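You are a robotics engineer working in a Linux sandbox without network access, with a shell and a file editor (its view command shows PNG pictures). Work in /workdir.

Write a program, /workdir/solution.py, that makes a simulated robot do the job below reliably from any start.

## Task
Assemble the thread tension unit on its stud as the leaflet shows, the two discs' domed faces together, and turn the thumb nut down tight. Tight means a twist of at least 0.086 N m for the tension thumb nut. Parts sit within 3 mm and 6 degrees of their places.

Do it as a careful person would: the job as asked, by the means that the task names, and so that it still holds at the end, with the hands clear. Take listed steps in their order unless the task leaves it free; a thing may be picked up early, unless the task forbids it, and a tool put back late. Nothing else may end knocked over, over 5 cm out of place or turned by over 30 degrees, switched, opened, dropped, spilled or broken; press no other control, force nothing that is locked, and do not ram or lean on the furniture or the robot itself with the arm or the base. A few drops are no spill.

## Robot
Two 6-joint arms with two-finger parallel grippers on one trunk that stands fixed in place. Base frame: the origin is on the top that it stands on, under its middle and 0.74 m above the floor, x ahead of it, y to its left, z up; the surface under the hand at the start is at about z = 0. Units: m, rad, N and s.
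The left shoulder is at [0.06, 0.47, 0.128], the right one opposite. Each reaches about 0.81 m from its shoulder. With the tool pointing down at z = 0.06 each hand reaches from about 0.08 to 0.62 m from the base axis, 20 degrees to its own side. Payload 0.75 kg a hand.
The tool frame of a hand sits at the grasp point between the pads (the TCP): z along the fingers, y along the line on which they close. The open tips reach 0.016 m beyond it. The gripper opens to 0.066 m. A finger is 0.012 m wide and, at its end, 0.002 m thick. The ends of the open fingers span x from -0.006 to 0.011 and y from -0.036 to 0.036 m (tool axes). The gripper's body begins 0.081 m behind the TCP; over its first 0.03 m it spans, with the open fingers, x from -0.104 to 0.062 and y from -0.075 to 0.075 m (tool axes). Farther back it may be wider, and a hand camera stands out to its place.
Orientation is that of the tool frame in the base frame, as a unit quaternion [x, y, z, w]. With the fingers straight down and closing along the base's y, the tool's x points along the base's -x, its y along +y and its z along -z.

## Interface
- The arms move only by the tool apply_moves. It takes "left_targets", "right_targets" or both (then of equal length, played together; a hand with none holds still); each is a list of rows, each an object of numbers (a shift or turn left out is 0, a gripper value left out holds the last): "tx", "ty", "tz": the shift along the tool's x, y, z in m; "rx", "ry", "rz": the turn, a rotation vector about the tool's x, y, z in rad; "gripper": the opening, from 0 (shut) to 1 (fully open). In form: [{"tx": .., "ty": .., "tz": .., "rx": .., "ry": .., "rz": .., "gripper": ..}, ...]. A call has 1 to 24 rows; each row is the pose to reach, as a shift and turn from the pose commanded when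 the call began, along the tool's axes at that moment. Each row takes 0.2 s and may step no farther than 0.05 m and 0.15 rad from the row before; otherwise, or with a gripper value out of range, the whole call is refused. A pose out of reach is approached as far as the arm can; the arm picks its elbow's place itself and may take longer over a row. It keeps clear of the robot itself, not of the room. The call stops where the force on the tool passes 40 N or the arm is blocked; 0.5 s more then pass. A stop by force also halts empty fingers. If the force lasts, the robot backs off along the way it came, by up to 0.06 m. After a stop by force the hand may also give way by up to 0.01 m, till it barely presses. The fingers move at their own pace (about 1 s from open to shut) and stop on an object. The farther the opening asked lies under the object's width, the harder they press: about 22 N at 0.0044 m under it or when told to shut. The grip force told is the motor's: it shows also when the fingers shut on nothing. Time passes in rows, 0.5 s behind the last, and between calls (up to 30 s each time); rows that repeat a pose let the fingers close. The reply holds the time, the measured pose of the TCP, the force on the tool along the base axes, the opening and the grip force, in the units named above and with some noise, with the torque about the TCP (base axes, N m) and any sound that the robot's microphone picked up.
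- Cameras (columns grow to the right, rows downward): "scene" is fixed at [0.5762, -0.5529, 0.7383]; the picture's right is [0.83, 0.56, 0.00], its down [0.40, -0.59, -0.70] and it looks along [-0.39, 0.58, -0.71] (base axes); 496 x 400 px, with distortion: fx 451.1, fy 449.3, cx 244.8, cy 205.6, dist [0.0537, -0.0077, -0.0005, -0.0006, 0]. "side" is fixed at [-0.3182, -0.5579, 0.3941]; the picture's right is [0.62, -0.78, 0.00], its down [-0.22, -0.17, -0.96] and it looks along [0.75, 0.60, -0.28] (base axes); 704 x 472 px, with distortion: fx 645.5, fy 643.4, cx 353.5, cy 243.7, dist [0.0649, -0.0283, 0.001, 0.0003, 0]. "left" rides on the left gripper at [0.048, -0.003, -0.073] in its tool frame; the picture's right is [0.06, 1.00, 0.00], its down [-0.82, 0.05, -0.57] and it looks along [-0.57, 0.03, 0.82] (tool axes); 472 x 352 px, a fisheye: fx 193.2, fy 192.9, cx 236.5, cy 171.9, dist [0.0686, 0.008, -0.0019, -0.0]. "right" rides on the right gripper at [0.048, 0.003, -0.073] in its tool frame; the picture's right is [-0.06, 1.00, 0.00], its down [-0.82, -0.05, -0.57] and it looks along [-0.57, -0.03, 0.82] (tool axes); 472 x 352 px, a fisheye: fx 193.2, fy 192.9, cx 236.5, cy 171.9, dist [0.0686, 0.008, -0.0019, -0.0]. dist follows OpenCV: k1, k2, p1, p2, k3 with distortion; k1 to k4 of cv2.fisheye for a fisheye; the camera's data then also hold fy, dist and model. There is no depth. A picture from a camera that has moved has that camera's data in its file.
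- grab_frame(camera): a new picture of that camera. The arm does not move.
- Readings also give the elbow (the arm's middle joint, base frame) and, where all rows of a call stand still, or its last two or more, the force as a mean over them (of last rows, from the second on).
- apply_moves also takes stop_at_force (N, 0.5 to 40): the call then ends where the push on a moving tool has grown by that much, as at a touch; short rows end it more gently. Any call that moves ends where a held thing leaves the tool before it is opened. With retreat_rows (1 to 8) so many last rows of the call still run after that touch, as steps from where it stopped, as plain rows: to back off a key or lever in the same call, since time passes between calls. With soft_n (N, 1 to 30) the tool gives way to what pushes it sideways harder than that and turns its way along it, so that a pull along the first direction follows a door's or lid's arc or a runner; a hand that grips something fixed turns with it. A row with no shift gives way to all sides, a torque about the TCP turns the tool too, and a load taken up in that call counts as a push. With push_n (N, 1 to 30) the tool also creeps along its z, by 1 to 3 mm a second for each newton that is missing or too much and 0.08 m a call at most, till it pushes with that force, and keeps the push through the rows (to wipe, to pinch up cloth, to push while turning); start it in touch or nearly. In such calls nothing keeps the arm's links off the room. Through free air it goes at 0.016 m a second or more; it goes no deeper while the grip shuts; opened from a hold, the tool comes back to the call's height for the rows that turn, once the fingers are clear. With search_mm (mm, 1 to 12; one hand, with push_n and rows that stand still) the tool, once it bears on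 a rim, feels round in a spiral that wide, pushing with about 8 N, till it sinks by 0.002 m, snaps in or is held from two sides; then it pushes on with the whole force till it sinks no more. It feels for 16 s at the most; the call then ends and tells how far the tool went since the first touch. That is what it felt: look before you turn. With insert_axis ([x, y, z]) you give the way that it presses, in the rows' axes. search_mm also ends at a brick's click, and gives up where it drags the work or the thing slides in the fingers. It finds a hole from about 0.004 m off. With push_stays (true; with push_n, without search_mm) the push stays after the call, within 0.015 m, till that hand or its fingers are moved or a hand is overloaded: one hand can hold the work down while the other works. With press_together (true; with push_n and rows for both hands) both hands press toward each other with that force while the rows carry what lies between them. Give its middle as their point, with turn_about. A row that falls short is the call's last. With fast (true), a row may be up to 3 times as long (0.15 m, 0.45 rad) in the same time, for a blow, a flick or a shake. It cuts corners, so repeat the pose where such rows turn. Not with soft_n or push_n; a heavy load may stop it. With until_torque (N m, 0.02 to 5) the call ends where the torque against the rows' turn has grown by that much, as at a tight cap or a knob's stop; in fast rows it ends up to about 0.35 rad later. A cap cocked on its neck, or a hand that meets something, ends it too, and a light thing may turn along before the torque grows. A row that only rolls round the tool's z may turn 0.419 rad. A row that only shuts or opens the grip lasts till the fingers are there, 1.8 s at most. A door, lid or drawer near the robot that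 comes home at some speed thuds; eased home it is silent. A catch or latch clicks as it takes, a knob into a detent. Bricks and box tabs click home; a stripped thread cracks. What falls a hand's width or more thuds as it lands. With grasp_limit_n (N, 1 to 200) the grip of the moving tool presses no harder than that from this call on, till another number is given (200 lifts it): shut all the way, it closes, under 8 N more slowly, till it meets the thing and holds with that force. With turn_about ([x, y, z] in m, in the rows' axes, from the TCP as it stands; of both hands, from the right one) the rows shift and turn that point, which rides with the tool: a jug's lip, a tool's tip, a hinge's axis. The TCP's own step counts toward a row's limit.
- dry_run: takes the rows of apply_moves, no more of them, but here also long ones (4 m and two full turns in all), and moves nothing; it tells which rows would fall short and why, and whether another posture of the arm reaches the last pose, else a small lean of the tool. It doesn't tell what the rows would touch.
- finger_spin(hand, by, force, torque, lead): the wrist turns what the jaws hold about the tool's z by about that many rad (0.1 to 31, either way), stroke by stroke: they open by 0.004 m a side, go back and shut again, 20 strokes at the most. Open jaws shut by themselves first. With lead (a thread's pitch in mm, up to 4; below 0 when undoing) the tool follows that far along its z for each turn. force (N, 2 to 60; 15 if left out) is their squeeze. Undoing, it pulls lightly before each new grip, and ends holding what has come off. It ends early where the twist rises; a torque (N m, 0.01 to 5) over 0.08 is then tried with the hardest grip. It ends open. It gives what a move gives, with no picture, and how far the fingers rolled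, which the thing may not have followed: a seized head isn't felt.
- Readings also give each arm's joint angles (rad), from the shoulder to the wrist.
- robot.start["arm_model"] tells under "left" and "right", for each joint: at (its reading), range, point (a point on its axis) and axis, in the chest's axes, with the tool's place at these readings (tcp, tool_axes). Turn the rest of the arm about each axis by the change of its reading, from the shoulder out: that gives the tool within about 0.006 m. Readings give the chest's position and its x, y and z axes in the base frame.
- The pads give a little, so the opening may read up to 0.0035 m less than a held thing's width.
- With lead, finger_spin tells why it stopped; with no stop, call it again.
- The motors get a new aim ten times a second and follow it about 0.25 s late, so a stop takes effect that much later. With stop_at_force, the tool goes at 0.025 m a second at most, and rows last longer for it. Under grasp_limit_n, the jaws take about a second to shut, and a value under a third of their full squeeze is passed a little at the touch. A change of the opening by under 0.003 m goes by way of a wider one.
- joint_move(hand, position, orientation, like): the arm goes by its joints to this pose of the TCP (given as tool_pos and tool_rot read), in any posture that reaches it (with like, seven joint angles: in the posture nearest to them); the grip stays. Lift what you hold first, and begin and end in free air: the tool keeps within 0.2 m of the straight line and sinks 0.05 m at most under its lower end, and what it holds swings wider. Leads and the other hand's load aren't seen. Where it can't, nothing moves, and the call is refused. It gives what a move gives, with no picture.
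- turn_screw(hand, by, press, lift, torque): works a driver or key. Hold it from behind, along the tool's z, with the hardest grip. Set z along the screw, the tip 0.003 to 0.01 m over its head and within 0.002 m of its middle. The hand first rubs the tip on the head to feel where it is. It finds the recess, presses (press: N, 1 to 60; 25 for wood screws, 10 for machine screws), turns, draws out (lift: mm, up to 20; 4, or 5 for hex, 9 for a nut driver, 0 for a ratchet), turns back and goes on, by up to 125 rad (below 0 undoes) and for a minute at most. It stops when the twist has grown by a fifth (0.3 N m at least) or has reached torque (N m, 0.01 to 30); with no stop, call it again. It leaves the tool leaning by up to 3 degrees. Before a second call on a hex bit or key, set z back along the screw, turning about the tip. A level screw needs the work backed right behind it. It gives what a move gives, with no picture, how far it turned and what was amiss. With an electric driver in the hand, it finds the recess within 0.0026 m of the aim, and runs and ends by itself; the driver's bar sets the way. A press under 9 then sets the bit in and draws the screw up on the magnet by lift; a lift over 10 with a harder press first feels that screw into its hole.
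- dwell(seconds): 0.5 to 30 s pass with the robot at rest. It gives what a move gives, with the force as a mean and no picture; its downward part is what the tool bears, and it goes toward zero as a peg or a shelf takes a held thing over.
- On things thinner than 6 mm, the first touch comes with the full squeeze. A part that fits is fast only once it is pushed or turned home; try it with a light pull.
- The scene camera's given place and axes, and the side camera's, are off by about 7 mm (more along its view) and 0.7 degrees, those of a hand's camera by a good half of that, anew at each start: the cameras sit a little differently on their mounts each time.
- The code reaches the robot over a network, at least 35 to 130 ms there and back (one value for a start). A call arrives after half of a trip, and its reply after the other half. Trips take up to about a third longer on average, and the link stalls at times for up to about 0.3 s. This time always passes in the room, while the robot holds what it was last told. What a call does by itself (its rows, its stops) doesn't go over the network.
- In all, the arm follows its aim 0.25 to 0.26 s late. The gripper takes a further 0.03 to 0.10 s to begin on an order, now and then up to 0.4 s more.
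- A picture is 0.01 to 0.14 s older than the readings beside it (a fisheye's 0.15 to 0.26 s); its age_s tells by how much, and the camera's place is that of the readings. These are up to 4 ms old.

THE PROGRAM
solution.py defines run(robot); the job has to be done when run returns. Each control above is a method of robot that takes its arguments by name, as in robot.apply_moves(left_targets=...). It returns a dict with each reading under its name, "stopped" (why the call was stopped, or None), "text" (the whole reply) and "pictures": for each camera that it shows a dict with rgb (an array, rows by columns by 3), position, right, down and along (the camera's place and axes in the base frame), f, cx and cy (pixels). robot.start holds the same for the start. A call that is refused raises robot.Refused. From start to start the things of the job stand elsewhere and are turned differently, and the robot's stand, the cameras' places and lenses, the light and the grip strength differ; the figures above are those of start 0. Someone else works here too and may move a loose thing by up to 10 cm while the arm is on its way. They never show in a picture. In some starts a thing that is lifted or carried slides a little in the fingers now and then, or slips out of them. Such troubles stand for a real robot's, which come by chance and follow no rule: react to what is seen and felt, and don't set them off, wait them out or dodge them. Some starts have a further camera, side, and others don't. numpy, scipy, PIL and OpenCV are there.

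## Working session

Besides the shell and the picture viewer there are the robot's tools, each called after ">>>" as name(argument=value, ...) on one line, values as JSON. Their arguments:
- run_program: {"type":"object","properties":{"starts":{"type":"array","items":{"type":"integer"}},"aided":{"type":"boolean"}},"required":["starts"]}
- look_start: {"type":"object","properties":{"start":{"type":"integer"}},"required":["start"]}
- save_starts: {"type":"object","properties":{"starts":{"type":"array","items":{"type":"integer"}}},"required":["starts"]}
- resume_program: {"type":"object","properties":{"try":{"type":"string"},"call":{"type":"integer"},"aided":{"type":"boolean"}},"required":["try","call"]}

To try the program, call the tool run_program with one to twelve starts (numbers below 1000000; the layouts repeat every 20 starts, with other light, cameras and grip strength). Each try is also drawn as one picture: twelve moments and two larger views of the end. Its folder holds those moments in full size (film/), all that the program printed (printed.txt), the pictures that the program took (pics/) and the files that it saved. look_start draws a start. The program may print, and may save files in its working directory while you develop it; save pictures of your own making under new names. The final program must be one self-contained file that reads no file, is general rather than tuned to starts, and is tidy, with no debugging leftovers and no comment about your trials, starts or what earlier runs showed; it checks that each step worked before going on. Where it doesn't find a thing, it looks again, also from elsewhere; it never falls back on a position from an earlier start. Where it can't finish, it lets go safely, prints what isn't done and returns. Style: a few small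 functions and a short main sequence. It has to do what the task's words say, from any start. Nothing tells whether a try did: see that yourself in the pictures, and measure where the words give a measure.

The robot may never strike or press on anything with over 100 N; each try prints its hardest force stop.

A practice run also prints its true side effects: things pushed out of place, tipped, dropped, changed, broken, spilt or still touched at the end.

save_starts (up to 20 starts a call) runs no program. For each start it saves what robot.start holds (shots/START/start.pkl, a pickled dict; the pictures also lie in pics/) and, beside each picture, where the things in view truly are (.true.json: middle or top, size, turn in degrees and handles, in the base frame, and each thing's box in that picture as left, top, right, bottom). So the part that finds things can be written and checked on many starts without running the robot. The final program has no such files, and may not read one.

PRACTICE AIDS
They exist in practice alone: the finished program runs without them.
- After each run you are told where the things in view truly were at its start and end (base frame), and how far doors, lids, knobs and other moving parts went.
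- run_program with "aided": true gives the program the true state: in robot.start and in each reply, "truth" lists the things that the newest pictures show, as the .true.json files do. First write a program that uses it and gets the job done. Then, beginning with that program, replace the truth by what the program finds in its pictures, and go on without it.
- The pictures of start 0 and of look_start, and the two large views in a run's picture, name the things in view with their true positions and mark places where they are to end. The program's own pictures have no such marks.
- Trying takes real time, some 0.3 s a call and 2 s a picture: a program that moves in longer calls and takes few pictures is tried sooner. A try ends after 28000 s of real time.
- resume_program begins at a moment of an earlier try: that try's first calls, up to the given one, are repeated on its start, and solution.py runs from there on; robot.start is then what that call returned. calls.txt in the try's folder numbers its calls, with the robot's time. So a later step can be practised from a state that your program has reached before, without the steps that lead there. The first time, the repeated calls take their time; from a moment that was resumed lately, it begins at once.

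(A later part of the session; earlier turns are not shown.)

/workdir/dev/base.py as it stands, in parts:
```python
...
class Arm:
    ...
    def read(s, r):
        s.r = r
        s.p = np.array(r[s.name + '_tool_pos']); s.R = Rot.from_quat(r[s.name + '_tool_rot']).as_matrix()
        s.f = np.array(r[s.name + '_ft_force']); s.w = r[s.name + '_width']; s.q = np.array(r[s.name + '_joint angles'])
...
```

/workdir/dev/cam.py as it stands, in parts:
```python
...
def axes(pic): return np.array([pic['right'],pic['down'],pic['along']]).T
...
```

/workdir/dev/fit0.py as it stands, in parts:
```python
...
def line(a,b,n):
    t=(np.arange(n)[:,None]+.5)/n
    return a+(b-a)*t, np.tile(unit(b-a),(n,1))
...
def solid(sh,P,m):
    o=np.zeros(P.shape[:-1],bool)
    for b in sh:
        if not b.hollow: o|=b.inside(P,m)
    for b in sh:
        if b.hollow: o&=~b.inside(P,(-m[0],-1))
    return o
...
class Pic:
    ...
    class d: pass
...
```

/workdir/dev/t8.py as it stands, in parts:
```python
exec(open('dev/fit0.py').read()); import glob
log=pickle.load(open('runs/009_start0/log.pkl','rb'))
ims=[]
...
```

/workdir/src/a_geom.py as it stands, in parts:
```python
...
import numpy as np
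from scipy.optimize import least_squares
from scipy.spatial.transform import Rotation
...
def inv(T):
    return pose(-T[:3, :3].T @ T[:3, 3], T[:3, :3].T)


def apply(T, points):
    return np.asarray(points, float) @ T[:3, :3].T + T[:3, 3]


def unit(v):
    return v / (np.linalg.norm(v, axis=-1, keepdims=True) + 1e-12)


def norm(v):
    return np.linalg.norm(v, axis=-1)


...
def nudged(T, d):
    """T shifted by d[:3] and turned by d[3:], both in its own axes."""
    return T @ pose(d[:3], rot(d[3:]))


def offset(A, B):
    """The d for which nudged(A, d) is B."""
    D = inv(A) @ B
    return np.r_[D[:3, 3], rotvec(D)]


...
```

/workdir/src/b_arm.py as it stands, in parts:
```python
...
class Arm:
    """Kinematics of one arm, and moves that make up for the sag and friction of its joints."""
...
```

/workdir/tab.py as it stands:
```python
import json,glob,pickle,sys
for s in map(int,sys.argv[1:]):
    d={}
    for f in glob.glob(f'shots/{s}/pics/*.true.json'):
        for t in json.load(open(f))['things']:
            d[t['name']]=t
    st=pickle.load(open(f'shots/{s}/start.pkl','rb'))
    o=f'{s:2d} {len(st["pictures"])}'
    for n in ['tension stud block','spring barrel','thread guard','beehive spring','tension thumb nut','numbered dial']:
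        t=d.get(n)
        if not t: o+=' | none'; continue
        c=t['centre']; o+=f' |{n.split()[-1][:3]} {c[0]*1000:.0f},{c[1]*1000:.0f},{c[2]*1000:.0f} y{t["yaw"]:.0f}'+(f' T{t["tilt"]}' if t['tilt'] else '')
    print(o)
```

View /workdir/start0/pics/000_scene.png

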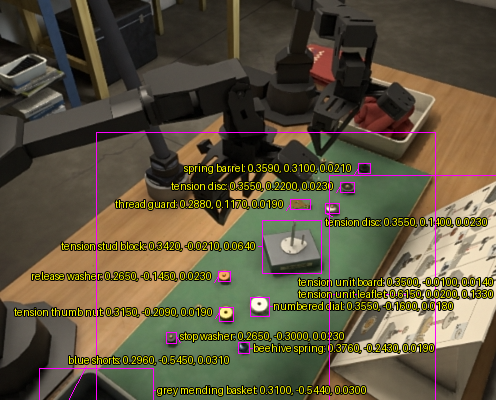

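```bash
cd /workdir; python3 tab.py $(seq 0 19); ls v; python3 -c "
import pickle; d=pickle.load(open('dev/dims.pkl','rb')); print({k:round(float(v),2) for k,v in d.items()})"; cat dev/ba.py; sed -n '/^def run/,$p' solution.py; cat shots/0/pics/*left*.true.json | head -c 2500
```

```text
 0 4 |blo 342,-21,64 y45 |bar 359,310,21 y-114 |gua 288,117,19 y15 |spr 376,-243,19 y-127 |nut 315,-209,19 y16 |dia 355,-160,18 y-90
 1 4 |blo 317,28,64 y122 |bar 306,267,21 y131 |gua 180,18,14 y6 T19 |spr 441,-148,19 y45 |nut 204,-146,19 y28 |dia 355,-160,18 y-90
 2 4 |blo 268,15,64 y-79 |bar 420,147,21 y-115 |gua 237,355,19 y-163 |spr 356,-118,19 y-92 |nut 396,-8,19 y76 |dia 355,-160,18 y-90
 3 4 |blo 403,53,64 y178 |bar 211,31,21 y-117 |gua 184,213,13 y-115 T28 |spr 205,-65,19 y-75 |nut 300,-92,19 y6 |dia 355,-160,18 y-90
 4 4 |blo 379,22,64 y-80 |bar 298,78,21 y125 |gua 96,237,7 y-143 |spr 420,-297,19 y102 |nut 225,-160,19 y-110 |dia 355,-160,18 y-90
 5 4 |blo 449,12,64 y-94 |bar 213,188,21 y-152 |gua 200,322,19 y-61 |spr 165,63,7 y130 T180 |nut 436,-142,19 y-86 |dia 355,-160,18 y-90
 6 4 |blo 424,-5,64 y-92 |bar 169,-157,10 y-160 T134 |gua 154,86,7 y32 |spr 266,72,19 y-137 |nut 248,-58,19 y-171 |dia 355,-160,18 y-90
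 7 4 |blo 213,-67,64 y-165 |bar 366,94,21 y-43 |gua 371,42,19 y-4 |spr 287,-358,19 y-21 |nut 389,-262,19 y-152 |dia 355,-160,18 y-90
 8 4 |blo 231,36,64 y38 |bar 364,91,21 y-168 |gua 268,314,19 y-15 |spr 335,-41,19 y123 |nut 452,-30,19 y-99 |dia 355,-160,18 y-90
 9 4 |blo 355,20,64 y-136 |bar 230,72,21 y-4 |gua 210,195,19 y93 |spr 393,-85,19 y-118 |nut 438,-177,19 y-141 |dia 355,-160,18 y-90
10 4 |blo 240,44,64 y-131 |bar 368,-66,21 y-89 |gua 339,285,19 y-140 |spr 197,-231,19 y-134 |nut 184,-166,9 y81 T32 |dia 355,-160,18 y-90
11 4 |blo 208,-216,64 y8 |bar 381,307,21 y-112 |gua 112,52,7 y-34 |spr 416,-237,19 y-60 |nut 327,72,19 y163 |dia 355,-160,18 y-90
12 4 |blo 256,31,64 y88 |bar 383,14,21 y122 |gua 410,288,19 y-124 |spr 353,-240,19 y136 |nut 371,-40,19 y105 |dia 355,-160,18 y-90
13 4 |blo 341,-48,64 y100 |bar 196,-106,21 y30 |gua 130,166,7 y-36 |spr 222,-212,19 y111 |nut 256,-4,19 y50 |dia 355,-160,18 y-90
14 4 |blo 397,45,64 y-61 |bar 380,312,21 y176 |gua 240,263,19 y-22 |spr 414,-100,19 y-49 |nut 335,-267,19 y-38 |dia 355,-160,18 y-90
15 4 |blo 408,-10,64 y-109 |bar 283,162,21 y-151 |gua 115,12,7 y178 |spr 172,-267,7 y-175 |nut 147,-212,7 y112 |dia 355,-160,18 y-90
16 4 |blo 199,-23,64 y175 |bar 363,28,21 y-52 |gua 223,258,19 y111 |spr 206,78,19 y-113 |nut 454,80,19 y39 |dia 355,-160,18 y-90
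17 4 |blo 345,-33,64 y-12 |bar 453,235,21 y-86 |gua 188,271,14 y-103 T46 |spr 222,-294,19 y57 |nut 199,-96,19 y-145 |dia 355,-160,18 y-90
18 4 |blo 175,-200,61 y-102 T12 |bar 383,80,21 y-138 |gua 108,178,7 y117 |spr 179,60,7 y66 |nut 221,-43,19 y42 |dia 355,-160,18 y-90
19 4 |blo 246,59,64 y130 |bar 449,-81,21 y16 |gua 255,160,19 y-162 |spr 348,-108,19 y156 |nut 306,-324,19 y-177 |dia 355,-160,18 y-90
a.png
b.png
mask_left.png
mask_right.png
{'bx': 50.0, 'by': 40.0, 'bh': 25.53, 'ph': 29.4, 'pr': 21.29, 'pr2': 9.08, 'px': 22.26, 'pinx': 22.16, 'pinr': 1.86, 'pinh': 58.07, 'sr': 2.97, 'sh': 102.87, 'bar_r': 12.89, 'bar_h': 9.07, 'bar_n': 4.97, 'bar_H': 17.11, 'bar_b': 3.4, 'cs_r': 6.87, 'cs_i': 5.45, 'cs_h': 7.38, 'cs_x': 22.49, 'cs_e': 3.52, 'cs_z': 7.07, 'g_r': 14.65, 'g_t': 1.5, 'g_w': 5.86, 'g_x': 29.69, 'g_h': 11.87, 'g_b': 3.74, 'g_px': 21.76, 'g_pb': 2.79, 'd_r': 14.96, 'd_t': 0.91, 'd_b': 3.82, 'd_h': 2.9, 'rw_r': 10.65, 'rw_h': 2.84, 'rw_b': 3.48, 'sw_r': 8.87, 'sw_h': 2.86, 'bh_r': 9.59, 'bh_r1': 5.81, 'bh_h': 11.67, 'bh_b': 4.43, 'di_r': 17.38, 'di_r1': 14.99, 'di_h': 11.01, 'di_b': 3.2, 'n_r': 12.5, 'n_h': 10.78, 'n_b': 3.07}
exec(open('/workdir/dev/fit0.py').read())
import sys,scipy.sparse as sp, scipy.sparse.linalg as spl
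log=pickle.load(open(sys.argv[1],'rb'))
D=dict(D0); D.update(pr=21.5,pr2=8.5,px=24,pinx=23.5,pinh=56)
try: D.update(pickle.load(open('dev/dims.pkl','rb')))
except Exception: pass
objs={}
for l in log:
    for t in l['truth']:
        if t['name'] in shapes(D): objs[(t['name'],tuple(t['centre']))]=truepose(t)
keys=list(objs); O0=[objs[k] for k in keys]; O=list(O0)
pics=[Pic(l['pic']) for l in log]
masks={}
for a in ('left','right'):
    st=np.array([p.rgb.max(2) for p,l in zip(pics,log) if l['arm']==a])
    masks[a]=cv2.dilate((np.percentile(st,60,axis=0)<55).astype(np.uint8),np.ones((9,9),np.uint8))>0
    cv2.imwrite(f'v/mask_{a}.png',masks[a]*255)
S=shapes(D)
W=[inv(p.T) for p in pics]  # world in camera
def blob_init(i):
    # coarse: shift search maximising edge support
    pic=pics[i]; P=[]; 
    for k,o in zip(keys,O):
        C=W[i]@o; p,t,g,ok=samples(S[k[0]],inv(C)[:3,3]); P.append(apply(o,p[ok&(g%100<2)|ok&('block' in k[0])]))
    P=np.concatenate(P); f=np.log(pic.im+8); f=f[...,1]-(f[...,0]+f[...,2])/2; f=cv2.GaussianBlur(f,(0,0),1.5)
    g=np.hypot(cv2.Sobel(f,-1,1,0),cv2.Sobel(f,-1,0,1)); g=np.minimum(g,.5); g[masks[log[i]['arm']]]=0
    def sc(d):
        uv=pic.pc(apply(nudged(pose(),d)@W[i],P)).round().astype(int); ok=(uv>=0).all(1)&(uv<[472,352]).all(1)
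        return g[uv[ok,1],uv[ok,0]].sum()
    rng=np.random.default_rng(0); mu=np.zeros(6); sg=np.array([5,5,7,.025,.025,.025])
    for it in range(12):
        c=mu+sg*rng.standard_normal((250,6)); s=np.array([sc(d) for d in c]); b=c[np.argsort(-s)[:20]]; mu=b.mean(0); sg=.5*sg+.5*b.std(0)
    W[i]=nudged(pose(),mu)@W[i]
if len(sys.argv)>3: W=[inv(T) for T in pickle.load(open(sys.argv[3],"rb"))]
else:
    for i in range(len(pics)): blob_init(i)
names=list(D); nd=len(names); fixed={'bx':1e-3,'by':1e-3,'sh':.4}
for it,L in enumerate((5,4,3,2,2,2)):
    S=shapes(D); Sd=[shapes({**D,n:D[n]+1e-3}) for n in names]
    N=6*len(pics)+6*len(keys)+nd; H=np.zeros((N,N)); b=np.zeros(N); MS={}
    for i,pic in enumerate(pics):
        for j,k in enumerate(keys):
            C=W[i]@O[j]
            if norm(C[:3,3])>330 or C[2,3]<20: continue
            m=measure(pic,S[k[0]],C,L,masks[log[i]['arm']])
            if m is None: continue
            MS[i,j]=m
            f=lambda C,P:((pic.pc(apply(C,P))-m['uv'])*m['n']).sum(1)
            J=[f(nudged(pose(),e)@C,m['P'])/1e-4 for e in np.eye(6)*1e-4]+[f(nudged(C,e),m['P'])/1e-4 for e in np.eye(6)*1e-4]
            idx=list(range(6*i,6*i+6))+list(range(6*len(pics)+6*j,6*len(pics)+6*j+6))
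            if it>0:
              P0=samples(S[k[0]],inv(C)[:3,3],False)[0]
              for q,s in enumerate(Sd):
                pre=names[q].split('_')[0] if '_' in names[q] else 'blk'
                if pre!={'tension stud block':'blk','spring barrel':'bar','check spring':'cs','thread guard':'g','tension disc':'d','release washer':'rw','stop washer':'sw','beehive spring':'bh','numbered dial':'di','tension thumb nut':'n'}[k[0]]: continue
                P=samples(s[k[0]],inv(C)[:3,3],False)[0]
                if P.shape==P0.shape: J.append(f(C,P[m['ok']])/1e-3); idx.append(N-nd+q)
            J=np.array(J).T; s=.2*L; w=m['w']/(1+(m['d']/s)**2)/s**2/4*min(1,(120/norm(C[:3,3]))**2)
            H[np.ix_(idx,idx)]+=J.T*w@J; b[idx]+=J.T*w@m['d']
    for i in range(len(pics)): H[range(6*i,6*i+6),range(6*i,6*i+6)]+=1/np.array([5,5,5,.03,.03,.03])**2
    for j,k in enumerate(keys):
        ix=np.arange(6)+6*len(pics)+6*j; w=1/np.array([.3,.3,.3 if k[0] in('check spring','tension disc','release washer','stop washer') else .03,.001,.001,.006])**2
        if k[0] in('check spring','thread guard'): w[0]=1
        H[ix,ix]+=w; b[ix]-=w*offset(O0[j],O[j])
    for q,n in enumerate(names): H[N-nd+q,N-nd+q]+=1/fixed.get(n,1)**2
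    x=np.linalg.solve(H,b)
    for i in range(len(pics)): W[i]=nudged(pose(),x[6*i:6*i+6])@W[i]
    for j in range(len(keys)): O[j]=nudged(O[j],x[6*len(pics)+6*j:][:6])
    for q,n in enumerate(names): D[n]+=x[N-nd+q]
    print(it,np.mean([np.mean(abs(m['d'])<.5) for m in MS.values()]),flush=True)
print({n:round(float(v),2) for n,v in D.items()})
for j,k in enumerate(keys): print(k[0],offset(O0[j],O[j]))
cov=np.linalg.inv(H)
out=[dict(arm=l['arm'],tag=l['tag'],q=l['q'],read=p.T,true=inv(W[i]),cov=cov[6*i:6*i+6,6*i:6*i+6],p=l['p'],R=l['R'],f=l['f']) for i,(l,p) in enumerate(zip(log,pics))]
pickle.dump((out,D,keys,O,MS),open(sys.argv[2],'wb'))
def run(robot):
    L,R=Arm(robot,'left'),Arm(robot,'right'); cal0(L,R)
    R.go(R.facing([250,-330,200])); show(R,'park')
    for w in (66,44,24,8,0):
        R.grip(w); snap(R,f'finger {w}'); show(R,'finger')
    R.grip(66)
    at=lambda x,y,z,yaw=45: pose((x,y,z))@spin(Z,yaw-180)@spin(Y,180)
    L.go(L.facing([300,50,200]))
    g=L.facing([342,-21,140]); print(L.reaches(g), L.inverse(g))
    g=at(342,-21,140)@spin(Y,0); print(L.reaches(g), L.inverse(g))
    g=at(342,-21,140,225)@spin(Y,0); print(L.reaches(g), L.inverse(g))
    L.go(R.facing([250,330,200]).copy()@pose() if False else L.facing([250,330,200]))
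    g=at(342,-21,140,225); R.go(g,grip=30); show(R,'above',g); settle(R,g); show(R,'above',g); snap(R,'above')
    g=at(342,-21,92,225); R.go(g,step=8); show(R,'at',g); settle(R,g); show(R,'at',g); snap(R,'at')
    R.note(robot.dwell(seconds=1.0)); show(R,'dwell')
    R.grip(0); show(R,'grip'); print(truth(snap(R,'grip'),'block'))
    g=at(342,-21,125,225); R.go(g,step=5); show(R,'lift',g); R.note(robot.dwell(seconds=1.0)); show(R,'dwell'); print(truth(snap(R,'lift'),'block'))
    g=at(265,-10,125,225+40); R.go(g,step=10); show(R,'carry',g); print(truth(snap(R,'carry'),'block'))
    g=at(265,-10,92,225+40); R.go(g,step=4); show(R,'down',g); print(truth(snap(R,'down'),'block'))
    R.grip(30); R.go(at(265,-10,160,265),step=10); print(truth(snap(R,'up'),'block'))
    # see the left fingers from the side
    R.go(R.facing([250,-250,220]),grip=66)
    L.go(pose((260,60,200))@spin(Y,180),grip=20)
    for yaw,lean in ((90,-50),(90,-40),(50,-50)):
        g=pose((260,-10,200))@spin(Z,yaw)@spin(Y,180+lean)@pose((0,0,0))
        print(R.reaches(g),R.inverse(g)); R.go(g); snap(R,'other'); LOG[-1]['other']=L.tool; LOG[-1]['ow']=L.width
    pickle.dump(LOG,open('log.pkl','wb'))
{"time_s": 0.0, "things": [{"name": "tension stud block", "centre": [0.342, -0.021, 0.064], "size": [0.1, 0.08, 0.104], "yaw": 45.0, "tilt": 0, "foot_top_z": [0.012, 0.116], "box": [115, 37, 209, 132]}, {"name": "spring barrel", "centre": [0.359, 0.31, 0.021], "size": [0.026, 0.026, 0.018], "yaw": -114.0, "tilt": 0, "foot_top_z": [0.012, 0.03], "box": [357, 112, 374, 129]}, {"name": "check spring", "centre": [0.274, 0.205, 0.025], "size": [0.035, 0.016, 0.008], "yaw": 0.0, "tilt": 0, "foot_top_z": [0.021, 0.029], "box": [318, 42, 335, 69]}, {"name": "thread guard", "centre": [0.288, 0.117, 0.019], "size": [0.045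, 0.03, 0.013], "yaw": 15.0, "tilt": 0, "foot_top_z": [0.012, 0.025], "box": [250, 38, 273, 71]}, {"name": "tension disc", "centre": [0.355, 0.14, 0.023], "size": [0.03, 0.03, 0.004], "yaw": -90.0, "tilt": 0, "foot_top_z": [0.021, 0.025], "box": [261, 93, 282, 113]}, {"name": "tension disc", "centre": [0.355, 0.22, 0.023], "size": [0.03, 0.03, 0.004], "yaw": -90.0, "tilt": 180, "foot_top_z": [0.021, 0.025], "box": [312, 101, 331, 121]}, {"name": "release washer", "centre": [0.265, -0.145, 0.023], "size": [0.022, 0.022, 0.004], "yaw": -90.0, "tilt": 0, "foot_top_z": [0.021, 0.025], "box": [81, 31, 99, 50]}, {"name": "beehive spring", "centre": [0.376, -0.243, 0.019], "size": [0.021, 0.021, 0.014], "yaw": -127.0, "tilt": 0, "foot_top_z": [0.012, 0.026], "box": [54, 102, 67, 116]}, {"name": "stop washer", "centre": [0.265, -0.3, 0.023], "size": [0.018, 0.018, 0.004], "yaw": -90.0, "tilt": 0, "foot_top_z": [0.021, 0.025], "box": [22, 46, 35, 63]}, {"name": "numbered dial", "centre": [0.355, -0.16, 0.018], "size": [0.035, 0.035, 0.012], "yaw": -90.0, "tilt": 0, "foot_top_z": [0.012, 0.024], "box": [80, 84, 103, 108]}, {"name": "tension thumb nut", "centre": [0.315, -0.209, 0.019], "size": [0.025, 0.025, 0.013], "yaw": 16.0, "tilt": 0, "foot_top_z": [0.012, 0.025], "box": [57, 65, 75, 85]}, {"name": "tension unit board", "centre": [0.35, -0.01, 0.014], "size": [0.8, 0.31, 0.027], "yaw": -90.0, "tilt": 0, "foot_top_z": [0.0, 0.027], "box": [-4, -1, 441, 184]}, {"name": "tension unit leaflet", "centre": [0.615, 0.02, 0.133], "size": [0.42, 0.193, 0.265], "yaw": -92.0, "tilt": 0, "foot_top_z": [0.0, 0.265], "box": [63, 176, 319, 352]}, {"name": "blue shorts", "centre": [0.296, -0.545, 0.031], "corners": [[0.227, -0.623, 0.015], [0.408, -0.613, 0.02], [0.361, -0.471, 0.011], [0.242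, -0.45, 0.042]], "top_z": 0.086}, {"name": "grey mending basket", "centre": [0
```

```bash
cd /workdir; cat > dev/v1.py <<'E'
import pickle,cv2,numpy as np
log=pickle.load(open('runs/005_start0/log.pkl','rb'))
print([(i,l['tag'],l['arm'][0]) for i,l in enumerate(log)])
idx=[3,8,12,20,28,36]
ims=[cv2.resize(log[i]['pic']['rgb'][...,::-1],None,fx=1.4,fy=1.4,interpolation=cv2.INTER_CUBIC) for i in idx]
cv2.imwrite('v/a.png',np.vstack([np.hstack(ims[:3]),np.hstack(ims[3:])]))
E
python3 dev/v1.py
```

```text
[(0, 'spring barrel high', 'l'), (1, 'spring barrel down', 'l'), (2, 'spring barrel side', 'l'), (3, 'spring barrel top', 'l'), (4, 'check spring high', 'l'), (5, 'check spring down', 'l'), (6, 'check spring side', 'l'), (7, 'check spring top', 'l'), (8, 'thread guard high', 'l'), (9, 'thread guard down', 'l'), (10, 'thread guard side', 'l'), (11, 'thread guard top', 'l'), (12, 'tension disc high', 'l'), (13, 'tension disc down', 'l'), (14, 'tension disc side', 'l'), (15, 'tension disc top', 'l'), (16, 'tension disc high', 'l'), (17, 'tension disc down', 'l'), (18, 'tension disc side', 'l'), (19, 'tension disc top', 'l'), (20, 'block', 'l'), (21, 'release washer high', 'r'), (22, 'release washer down', 'r'), (23, 'release washer side', 'r'), (24, 'release washer top', 'r'), (25, 'beehive spring high', 'r'), (26, 'beehive spring down', 'r'), (27, 'beehive spring side', 'r'), (28, 'beehive spring top', 'r'), (29, 'stop washer high', 'r'), (30, 'stop washer down', 'r'), (31, 'stop washer side', 'r'), (32, 'stop washer top', 'r'), (33, 'numbered dial high', 'r'), (34, 'numbered dial down', 'r'), (35, 'numbered dial side', 'r'), (36, 'numbered dial top', 'r'), (37, 'tension thumb nut high', 'r'), (38, 'tension thumb nut down', 'r'), (39, 'tension thumb nut side', 'r'), (40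, 'tension thumb nut top', 'r'), (41, 'block', 'r'), (42, 'block', 'r'), (43, 'block', 'r'), (44, 'block', 'r')]
```

View /workdir/v/a.png

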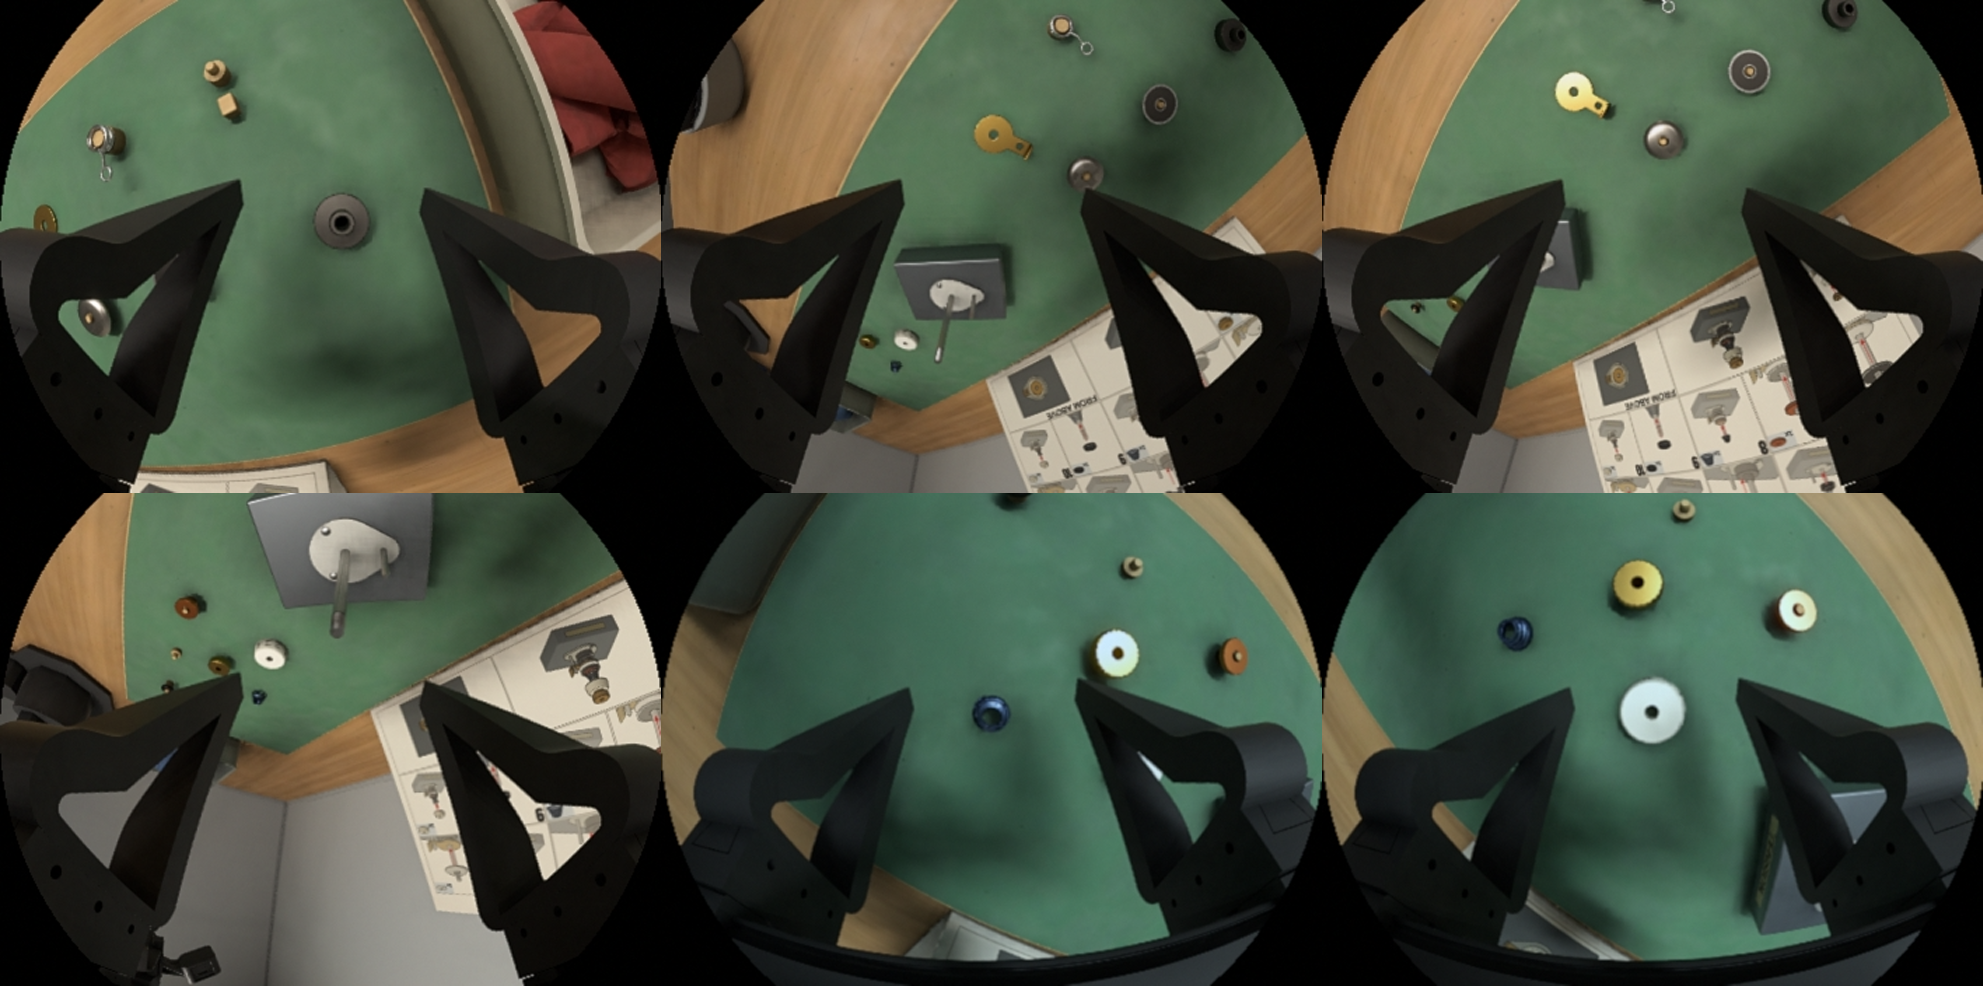

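```bash
cd /workdir; cat > dev/v2.py <<'E'
exec(open('/workdir/dev/fit0.py').read())
log=pickle.load(open('runs/009_start0/log.pkl','rb'))
print([(i,l['tag'],round(l['w'],1)) for i,l in enumerate(log)])
ims=[]
for i in (0,2):
    im=((log[i]['pic']['rgb'][...,::-1]/255)**.55*255).astype(np.uint8)
    im=cv2.resize(im[100:352,20:452],None,fx=2.2,fy=2.2,interpolation=cv2.INTER_CUBIC)
    for x in range(40,452,40): cv2.putText(im,str(x),(int((x-20+.5)*2.2),12),0,.4,(0,0,255)); cv2.line(im,(int((x-20+.5)*2.2),0),(int((x-20+.5)*2.2),20),(0,0,255))
    for y in range(120,352,40): cv2.putText(im,str(y),(0,int((y-100+.5)*2.2)),0,.4,(0,0,255)); cv2.line(im,(0,int((y-100+.5)*2.2)),(30,int((y-100+.5)*2.2)),(0,0,255))
    ims.append(im)
cv2.imwrite('v/a.png',np.hstack(ims))
E
python3 dev/v2.py; cat dev/t8.py
```

```text
[(0, 'finger 66', 66.1), (1, 'finger 44', 44.0), (2, 'finger 24', 24.0), (3, 'finger 8', 7.9), (4, 'finger 0', 0.0), (5, 'above', 30.4), (6, 'at', 30.4), (7, 'grip', 5.9), (8, 'lift', 5.9), (9, 'carry', 5.8), (10, 'down', 5.9), (11, 'up', 30.1), (12, 'other', 66.2), (13, 'other', 66.2), (14, 'other', 66.2)]
exec(open('dev/fit0.py').read()); import glob
log=pickle.load(open('runs/009_start0/log.pkl','rb'))
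ims=[]
for l in [log[2],log[4]]+log[-3:-1]:
    pic=Pic(l['pic']); im=draw(pic,[],c=np.array([236,190.]),h=125,z=3,gam=.5)
    cam=l['tool']@nudged(l['mount'],l['error'][6:])
    T=l.get('other',l['tool']); w=l.get('ow',l['w'])
    for y in (-w/2,w/2):
      for x in (-6,0,6,11):
        for z in (16,0,-20,-40):
            uv=pic.pc(apply(inv(cam)@T,[x,y,z])); cv2.circle(im,tuple(int(a) for a in (uv-[236,190]+125)*3),2,(0,0,255) if x else (255,0,0),-1)
    ims.append(im)
sheet(ims,2,'v/a.png')
```

View /workdir/v/a.png

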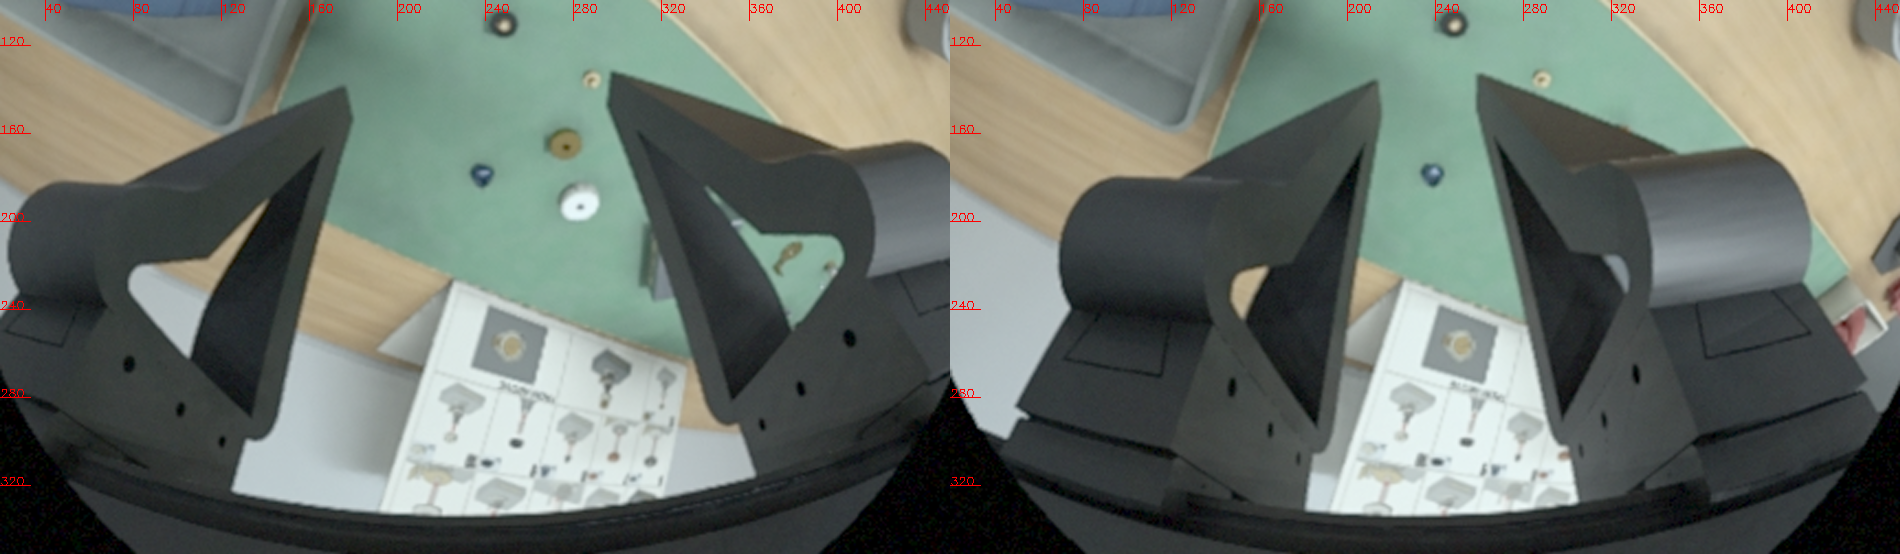

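```bash
cd /workdir; sed -i 's/^from scipy.optimize import least_squares$/from scipy.spatial import ConvexHull/' src/a_geom.py
cat > src/c_shape.py <<'E'


# ---------------------------------------------------------------- shapes

class Solid:
    """The convex hull of some corners, with points along its edges."""

    def __init__(self, corners, spacing=2.0):
        self.corners = np.array(corners, float)
        hull, rows = ConvexHull(self.corners), []
        self.planes = np.unique(hull.equations.round(5), axis=0)
        for face, k in np.ndindex(len(hull.simplices), 3):
            one, two = hull.equations[[face, hull.neighbors[face, k]]]
            if face < hull.neighbors[face, k] and one[:3] @ two[:3] < 0.9999:
                a, b = self.corners[np.delete(hull.simplices[face], k)]
                count = int(norm(b - a) / spacing) + 1
                rows += [np.r_[a + (b - a) * (i + 0.5) / count, unit(b - a), one, two] for i in range(count)]
        self.points, self.tangents, self.one, self.two = np.split(np.array(rows), [3, 6, 10], axis=1)

    def outline(self, eye):
        """Which of the points lie on a contour or a sharp edge, seen from eye."""
        one, two = self.one @ np.r_[eye, 1] > 0, self.two @ np.r_[eye, 1] > 0
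        return (one != two) | (one & ((self.one[:, :3] * self.two[:, :3]).sum(1) < 0.7))

    def gap(self, points):
        """About how far outside the points lie."""
        return (points @ self.planes[:, :3].T + self.planes[:, 3]).max(-1)

    def hides(self, eye, points, margin):
        """Whether the solid, grown by margin, stands between eye and each point."""
        near, far = (p @ self.planes[:, :3].T + self.planes[:, 3] - margin for p in (points, eye))
        cross = near / (near - far + 1e-12)
        enter = np.where(near > 0, np.where(far < 0, cross, 2), 0).max(1)
        return enter < np.where(far > 0, np.where(near < 0, cross, -1), 1).min(1)


def ring(radius, z, x=0.0, count=32):
    turns = (np.arange(count) + 0.5) * 2 * np.pi / count
    return np.c_[np.cos(turns), np.sin(turns), 0 * turns] * radius / np.cos(np.pi / count) + [x, 0, z]


def turned(*profile, x=0.0):
    """A round solid through (radius, z) pairs."""
    count = 32 if max(profile)[0] > 8 else 16
    return Solid(np.vstack([ring(radius, z, x, count) for radius, z in profile]), max(2.0, max(profile)[0] / 4))


def hole(radius, z, up=1, x=0.0):
    """The rim of a hole, as a film on the face at z."""
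    return turned((radius, z), (radius, z + 0.15 * up), x=x)


def box(xs, ys, zs, spacing=2.0):
    return Solid([(x, y, z) for x in xs for y in ys for z in zs], spacing)


class Shape:
    """Solids that form one thing."""

    def __init__(self, *solids):
        self.solids = solids
        self.corners = np.vstack([solid.corners for solid in solids])
        self.bare = [np.all([other is solid or other.gap(solid.points) > 0.05 or True if other is solid else
                             other.gap(solid.points) > 0.05 for other in ()], axis=0) for solid in ()]
        self.bare = [sum(other.gap(solid.points) < 0.05 for other in solids) == 1 for solid in solids]

    def hides(self, eye, points, margin=-0.04):
        return np.any([solid.hides(eye, points, margin) for solid in self.solids], axis=0)

    def edges(self, eye):
        """Points and directions of the edges that show from eye."""
        shown = [bare & solid.outline(eye) for solid, bare in zip(self.solids, self.bare)]
        points = np.vstack([solid.points[keep] for solid, keep in zip(self.solids, shown)])
        tangents = np.vstack([solid.tangents[keep] for solid, keep in zip(self.solids, shown)])
        seen = ~self.hides(eye, points)
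        return points[seen], tangents[seen]
E
python3 - <<'E'
s=open('/workdir/src/c_shape.py').read()
a=s.index("        self.bare = [np.all([other is solid"); b=s.index("        self.bare = [sum(")
open('/workdir/src/c_shape.py','w').write(s[:a]+s[b:])
E
cat > src/e_picture.py <<'E'


# ---------------------------------------------------------------- pictures

class Picture:
    """A picture of a hand's camera. Points and poses are in the camera's axes."""

    def __init__(self, data):
        self.rgb = data["rgb"].astype(np.float32)
        self.focal, self.centre = np.array([data["f"], data["fy"]]), np.array([data["cx"], data["cy"]])
        self.lens = np.r_[data["dist"][::-1], 1]
        smooth = cv2.GaussianBlur(self.rgb, (0, 0), 0.8)
        level = np.sqrt(cv2.GaussianBlur(self.rgb.mean(2), (0, 0), 2) + 10)[..., None]
        dx, dy = (cv2.Sobel(smooth, -1, *order) / (8 * level) for order in ((1, 0), (0, 1)))
        xx, xy, yy = (dx * dx).sum(2), (dx * dy).sum(2), (dy * dy).sum(2)
        slope, strength = 0.5 * np.arctan2(2 * xy, xx - yy), np.sqrt(xx + yy)
        strength = strength / (strength + 1.0) * np.clip(2 * strength / (cv2.dilate(strength, None) + 1e-6) - 1, 0, 1)
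        self.contrast = np.array([strength * np.cos(slope - k * np.pi / 8) ** 8 for k in range(8)], np.float32)

    def project(self, points):
        off_axis = norm(points[..., :2]) + 1e-9
        tilt = np.arctan2(off_axis, points[..., 2])
        bent = tilt * np.polyval(self.lens, np.minimum(tilt, 1.5) ** 2)
        return self.centre + self.focal * points[..., :2] * (bent / off_axis)[..., None]

    def ray(self, pixels):
        flat, tilts = (pixels - self.centre) / self.focal, np.linspace(0, 1.5, 300)
        tilt = np.interp(norm(flat), tilts * np.polyval(self.lens, tilts ** 2), tilts)[..., None]
        return np.concatenate([unit(flat) * np.sin(tilt), np.cos(tilt)], -1)

    def shows(self, pixels):
        inside = (pixels > 3).all(-1) & (pixels < np.array(self.rgb.shape[1::-1]) - 4).all(-1)
        return inside & (norm(pixels - self.centre) < 222)

    def colours(self, pixels):
        grid = pixels.astype(np.float32).reshape(len(pixels), -1, 2)
        found = cv2.remap(self.rgb, grid, None, cv2.INTER_CUBIC, borderMode=cv2.BORDER_REPLICATE)
        return found.reshape(pixels.shape[:-1] + (3,))

    def trace(self, T, points, tangents):
        """Pixels and normals of the edges of a thing at T."""
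        pixels = self.project(apply(T, points))
        along = unit(self.project(apply(T, points + 0.1 * tangents)) - pixels)
        return pixels, np.c_[along[:, 1], -along[:, 0]]

    def edges(self, shape, T, screens=()):
        """The edges of shape at T that are in the picture and not behind one of the screens (shape, pose)."""
        points, tangents = shape.edges(inv(T)[:3, 3])
        seen = self.shows(self.project(apply(T, points)))
        for screen, place in screens:
            seen &= ~screen.hides(inv(place)[:3, 3], apply(inv(place) @ T, points), 0.7)
        return points[seen], tangents[seen]

    def slide(self, pixels, normals, reach):
        """For each shift by up to reach pixels, how well the edges match the picture's."""
        kinds = np.round(np.arctan2(normals[:, 1], normals[:, 0]) * 8 / np.pi).astype(int) % 8
        span, (height, width) = np.arange(-reach, reach + 1), self.rgb.shape[:2]
        columns, rows = np.round(pixels).astype(int).T[:, :, None] + span
        return self.contrast[kinds[:, None, None], rows.clip(0, height - 1)[:, :, None],
                             columns.clip(0, width - 1)[:, None, :]].mean(0)

    def seek(self, pixels, normals, reach):
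        """How far along each normal the picture has an edge, and how clear that is (0..1)."""
        steps = np.arange(-reach - 1, reach + 1.01, 0.5)
        lines = pixels[:, None] + steps[:, None] * normals[:, None]
        values = sum(self.colours(lines + side * normals[:, None, ::-1] * [1, -1]) for side in (-0.7, 0, 0.7)) / 3
        slope = norm(values[:, 2:] - values[:, :-2]) / np.sqrt(values.mean((1, 2)) + 10)[:, None]
        before, at, after, steps = slope[:, :-2], slope[:, 1:-1], slope[:, 2:], steps[2:-2]
        merit = ((at >= before) & (at > after)) * np.minimum(at, 1 + 0.2 * at) * np.exp(-(steps / reach) ** 2)
        best = np.arange(len(merit)), merit.argmax(1)
        fine = 0.25 * np.clip((before - after) / (before - 2 * at + after - 1e-9), -1, 1)
        return (steps + fine)[best], np.clip((merit[best] > 0) * (at[best] - 0.25) / 0.8, 0, 1)

    def fit(self, shape, guess, doubt, screens=()):
        """Lay shape on the picture's edges, from the pose guess with the covariance doubt.

        Gives the pose, the information that the edges hold about it, and the share of them that was found."""
        T, stiffness = guess, np.linalg.inv(doubt)
        for reach in (0, 4, 3, 2, 1.5, 1.5):
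            if reach in (0, 2):
                points, tangents = self.edges(shape, T, screens)
                if len(points) < 12:
                    return guess, np.zeros((6, 6)), 0.0
            pixels, normals = self.trace(T, points, tangents)
            moves = np.stack([self.project(apply(nudged(T, d), points)) - pixels for d in 1e-4 * np.eye(6)], -1) / 1e-4
            if reach:
                misses, clear = self.seek(pixels, normals, reach)
            else:
                spread = moves.mean(0) @ doubt @ moves.mean(0).T + np.eye(2)
                wide = int(min(3 * np.sqrt(spread.diagonal().max()), 45))
                shifts = np.stack(np.meshgrid(*[np.arange(-wide, wide + 1)] * 2), -1)
                merit = self.slide(pixels, normals, wide) * np.exp(-(shifts @ np.linalg.inv(spread) * shifts).sum(-1) / 30)
                misses, clear = normals @ shifts.reshape(-1, 2)[merit.argmax()], np.ones(len(points))
            slopes, step, scale = (moves * normals[..., None]).sum(1), np.zeros(6), 0.25 * reach or 2.0
            for width in scale * np.array([4 if reach else 99, 2, 1.4, 1, 1]):
                weights = clear / (1 + ((misses - slopes @ step) / width) ** 2) ** 2 / (4 * scale ** 2)
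                information = slopes.T * weights @ slopes
                step = np.linalg.solve(information + stiffness, slopes.T * weights @ misses - stiffness @ offset(guess, T))
            T = nudged(T, step)
        return T, information, np.mean(clear * (np.abs(misses - slopes @ step) < 0.6))
E
cat > dev/lib.py <<'E'
import glob,pickle,time,json,sys
for f in sorted(glob.glob('/workdir/src/[a-y]*.py')): exec(compile(open(f).read(),f,'exec'))
np.set_printoptions(precision=2, suppress=True, linewidth=170)
def draw(pic,items,c=None,h=44,z=4,gam=.7,txt='',r=14):
    "items: (shape,T,screens)"
    tr=[]
    for it in items:
        P,Tn=pic.edges(*it)
        if len(P): uv,n=pic.trace(it[1],P,Tn); tr.append((uv,*pic.seek(uv,n,1.5)))
    if c is None: c=pic.project(items[0][1][:3,3]+items[0][1][:3,:3]@items[0][0].corners.mean(0))
    M=np.array([[1/z,0,c[0]-h],[0,1/z,c[1]-h]])
    im=cv2.warpAffine(((pic.rgb[...,::-1]/255)**gam*255).astype(np.uint8),M,(int(2*h*z),int(2*h*z)),flags=cv2.INTER_CUBIC|cv2.WARP_INVERSE_MAP)
    for uv,d,w in tr:
        for u,dd,ww in zip(uv,d,w):
            cv2.circle(im,tuple(int(round(a*16)) for a in (u-c+h)*z),r,(0,255,255) if abs(dd)<.6 and ww>.3 else (0,0,255),-1,cv2.LINE_AA,4)
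    if txt: cv2.putText(im,txt,(3,13),0,.45,(0,0,0),3); cv2.putText(im,txt,(3,13),0,.45,(255,255,255),1)
    return im
def sheet(ims,n,fn='/workdir/v/a.png'):
    ims=list(ims)
    while len(ims)%n: ims.append(np.zeros_like(ims[0]))
    cv2.imwrite(fn,np.vstack([np.hstack(ims[i:i+n]) for i in range(0,len(ims),n)]))
class FakeRobot:
    def __init__(s,start): s.start=start
def shot(n): return pickle.load(open(f'/workdir/shots/{n}/start.pkl','rb'))
E
cat > dev/finger.py <<'E'
exec(open('/workdir/dev/lib.py').read())
from scipy.optimize import least_squares
# three outline edges of each finger: outer near, tip, inner far
def segs(p,w):
    xa,xb,xc,xd,yo,yi,t=p; out=[]
    for s in (1,-1):
        f=lambda x,y,z:np.array([x,s*(w/2+y),z])
        out+=[(f(xb,t,15),f(xd,yo,-20),14),(f(xb-1,0,16),f(xa+1,0,16),6),(f(xa,0,14),f(xc,yi,-30),16)]
    P=np.vstack([a+(b-a)*((np.arange(n)+.5)/n)[:,None] for a,b,n in out]); T=np.vstack([np.tile(unit(b-a),(n,1)) for a,b,n in out])
    return P,T
data=[]
for n in range(20):
    st=shot(n)
    for a in ('left','right'):
        A=Arm(FakeRobot(st),a); data.append((Picture(st['pictures'][a]),A.mount,A.width,len(data)))
log=pickle.load(open('runs/009_start0/log.pkl','rb'))
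for l in log[1:4]: data.append((Picture(l['pic']),data[1][1],l['w'],1))
p=np.array([-2,8,-18,20,10,0,1.]); E=np.zeros((40,6))
def C(e,m): return inv(nudged(m,e))
for i in range(40):
    pic,m,w,_=data[i]; P,T=segs(p,w); best=(-1,)
    for dz in np.arange(-12,12.1,1.5):
        e=np.array([0,0,dz,0,0,0.]); uv,n=pic.trace(C(e,m),P,T); dark=None
        s=pic.slide(uv,n,22); s=cv2.GaussianBlur(s,(0,0),1); j=np.unravel_index(s.argmax(),s.shape)
        if s.max()>best[0]: best=(s.max(),np.array([-(j[1]-22)*.5,-(j[0]-22)*.5,dz,0,0,0]))
    E[i]=best[1]
for L in (8,6,4,3,2,2):
    M=[]
    for pic,m,w,k in data:
        uv,n=pic.trace(C(E[k],m),*segs(p,w)); d,c=pic.seek(uv,n,L); M.append((uv+d[:,None]*n,n,c))
    def res(x):
        q,e=x[:7],x[7:].reshape(40,6); r=[]
        for (pic,m,w,k),(uv,n,c) in zip(data,M): r.append(((pic.project(apply(C(e[k],m),segs(q,w)[0]))-uv)*n).sum(1)*c/(.2*L))
        return np.r_[np.concatenate(r),(e/[4,4,6,.006,.006,.006]).ravel()*.5]
    S=np.zeros((len(data)*72+240,247),bool); S[:len(data)*72,:7]=1
    for i,d in enumerate(data): S[i*72:i*72+72,7+6*d[3]:13+6*d[3]]=1
    S[len(data)*72:,7:]=np.eye(240)
    r=least_squares(res,np.r_[p,E.ravel()],loss='cauchy',jac_sparsity=S,x_scale=np.r_[np.ones(7),np.tile([1,1,1,.005,.005,.005],40)],max_nfev=15)
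    p,E=r.x[:7],r.x[7:].reshape(40,6); print(L,p,np.median(abs(r.fun[:-240]))*.2*L,E.mean(0)*[1,1,1,57,57,57],E.std(0)*[1,1,1,57,57,57],flush=True)
print(E[:2]*[1,1,1,57,57,57])
ims=[]
for i in (0,1,7,41):
    pic,m,w,k=data[i]; im=draw(pic,[],c=np.array([236,200.]),h=125,z=2.5,gam=.5)
    for u in pic.project(apply(C(E[k],m),segs(p,w)[0])): cv2.circle(im,tuple(int(round(a*16)) for a in (u-[236,200]+125)*2.5),20,(0,0,255),-1,cv2.LINE_AA,4)
    ims.append(im[100:])
sheet(ims,2)
E
time python3 dev/finger.py
```

```text
8 [ -1.97   8.69 -16.59  17.7    9.44   3.4    1.53] 0.3534462376999291 [ 0.34  0.62  0.28 -0.01 -0.    0.  ] [2.31 2.38 4.38 0.03 0.04 0.03]
6 [ -2.25   8.61 -16.52  17.64   9.76   3.63   1.42] 0.2608126374034535 [ 0.33  0.64  0.24 -0.01 -0.    0.01] [2.32 2.35 4.4  0.03 0.04 0.05]
4 [ -2.21   8.64 -16.65  17.55   9.97   3.69   1.47] 0.22697711208714566 [ 0.33  0.64  0.21 -0.01 -0.    0.01] [2.32 2.34 4.42 0.03 0.04 0.07]
3 [ -2.19   8.63 -16.72  17.46  10.27   3.72   1.5 ] 0.1957767321073725 [ 0.34  0.66  0.17 -0.02  0.    0.02] [2.33 2.33 4.44 0.03 0.04 0.09]
2 [ -2.21   8.63 -16.86  17.33  10.59   3.82   1.51] 0.1620807411018965 [ 0.34  0.67  0.13 -0.02  0.    0.03] [2.33 2.32 4.47 0.03 0.04 0.12]
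2 [ -2.2    8.58 -17.04  17.29  10.76   3.92   1.54] 0.15093669983582747 [ 0.34  0.68  0.11 -0.02  0.    0.03] [2.33 2.31 4.48 0.03 0.04 0.13]
[[-0.89  1.38  4.68 -0.   -0.04  0.26]
 [-0.63  1.99 -6.27 -0.06 -0.01  0.14]]
real	0m30.197s
user	0m28.130s
sys	0m1.951s
```

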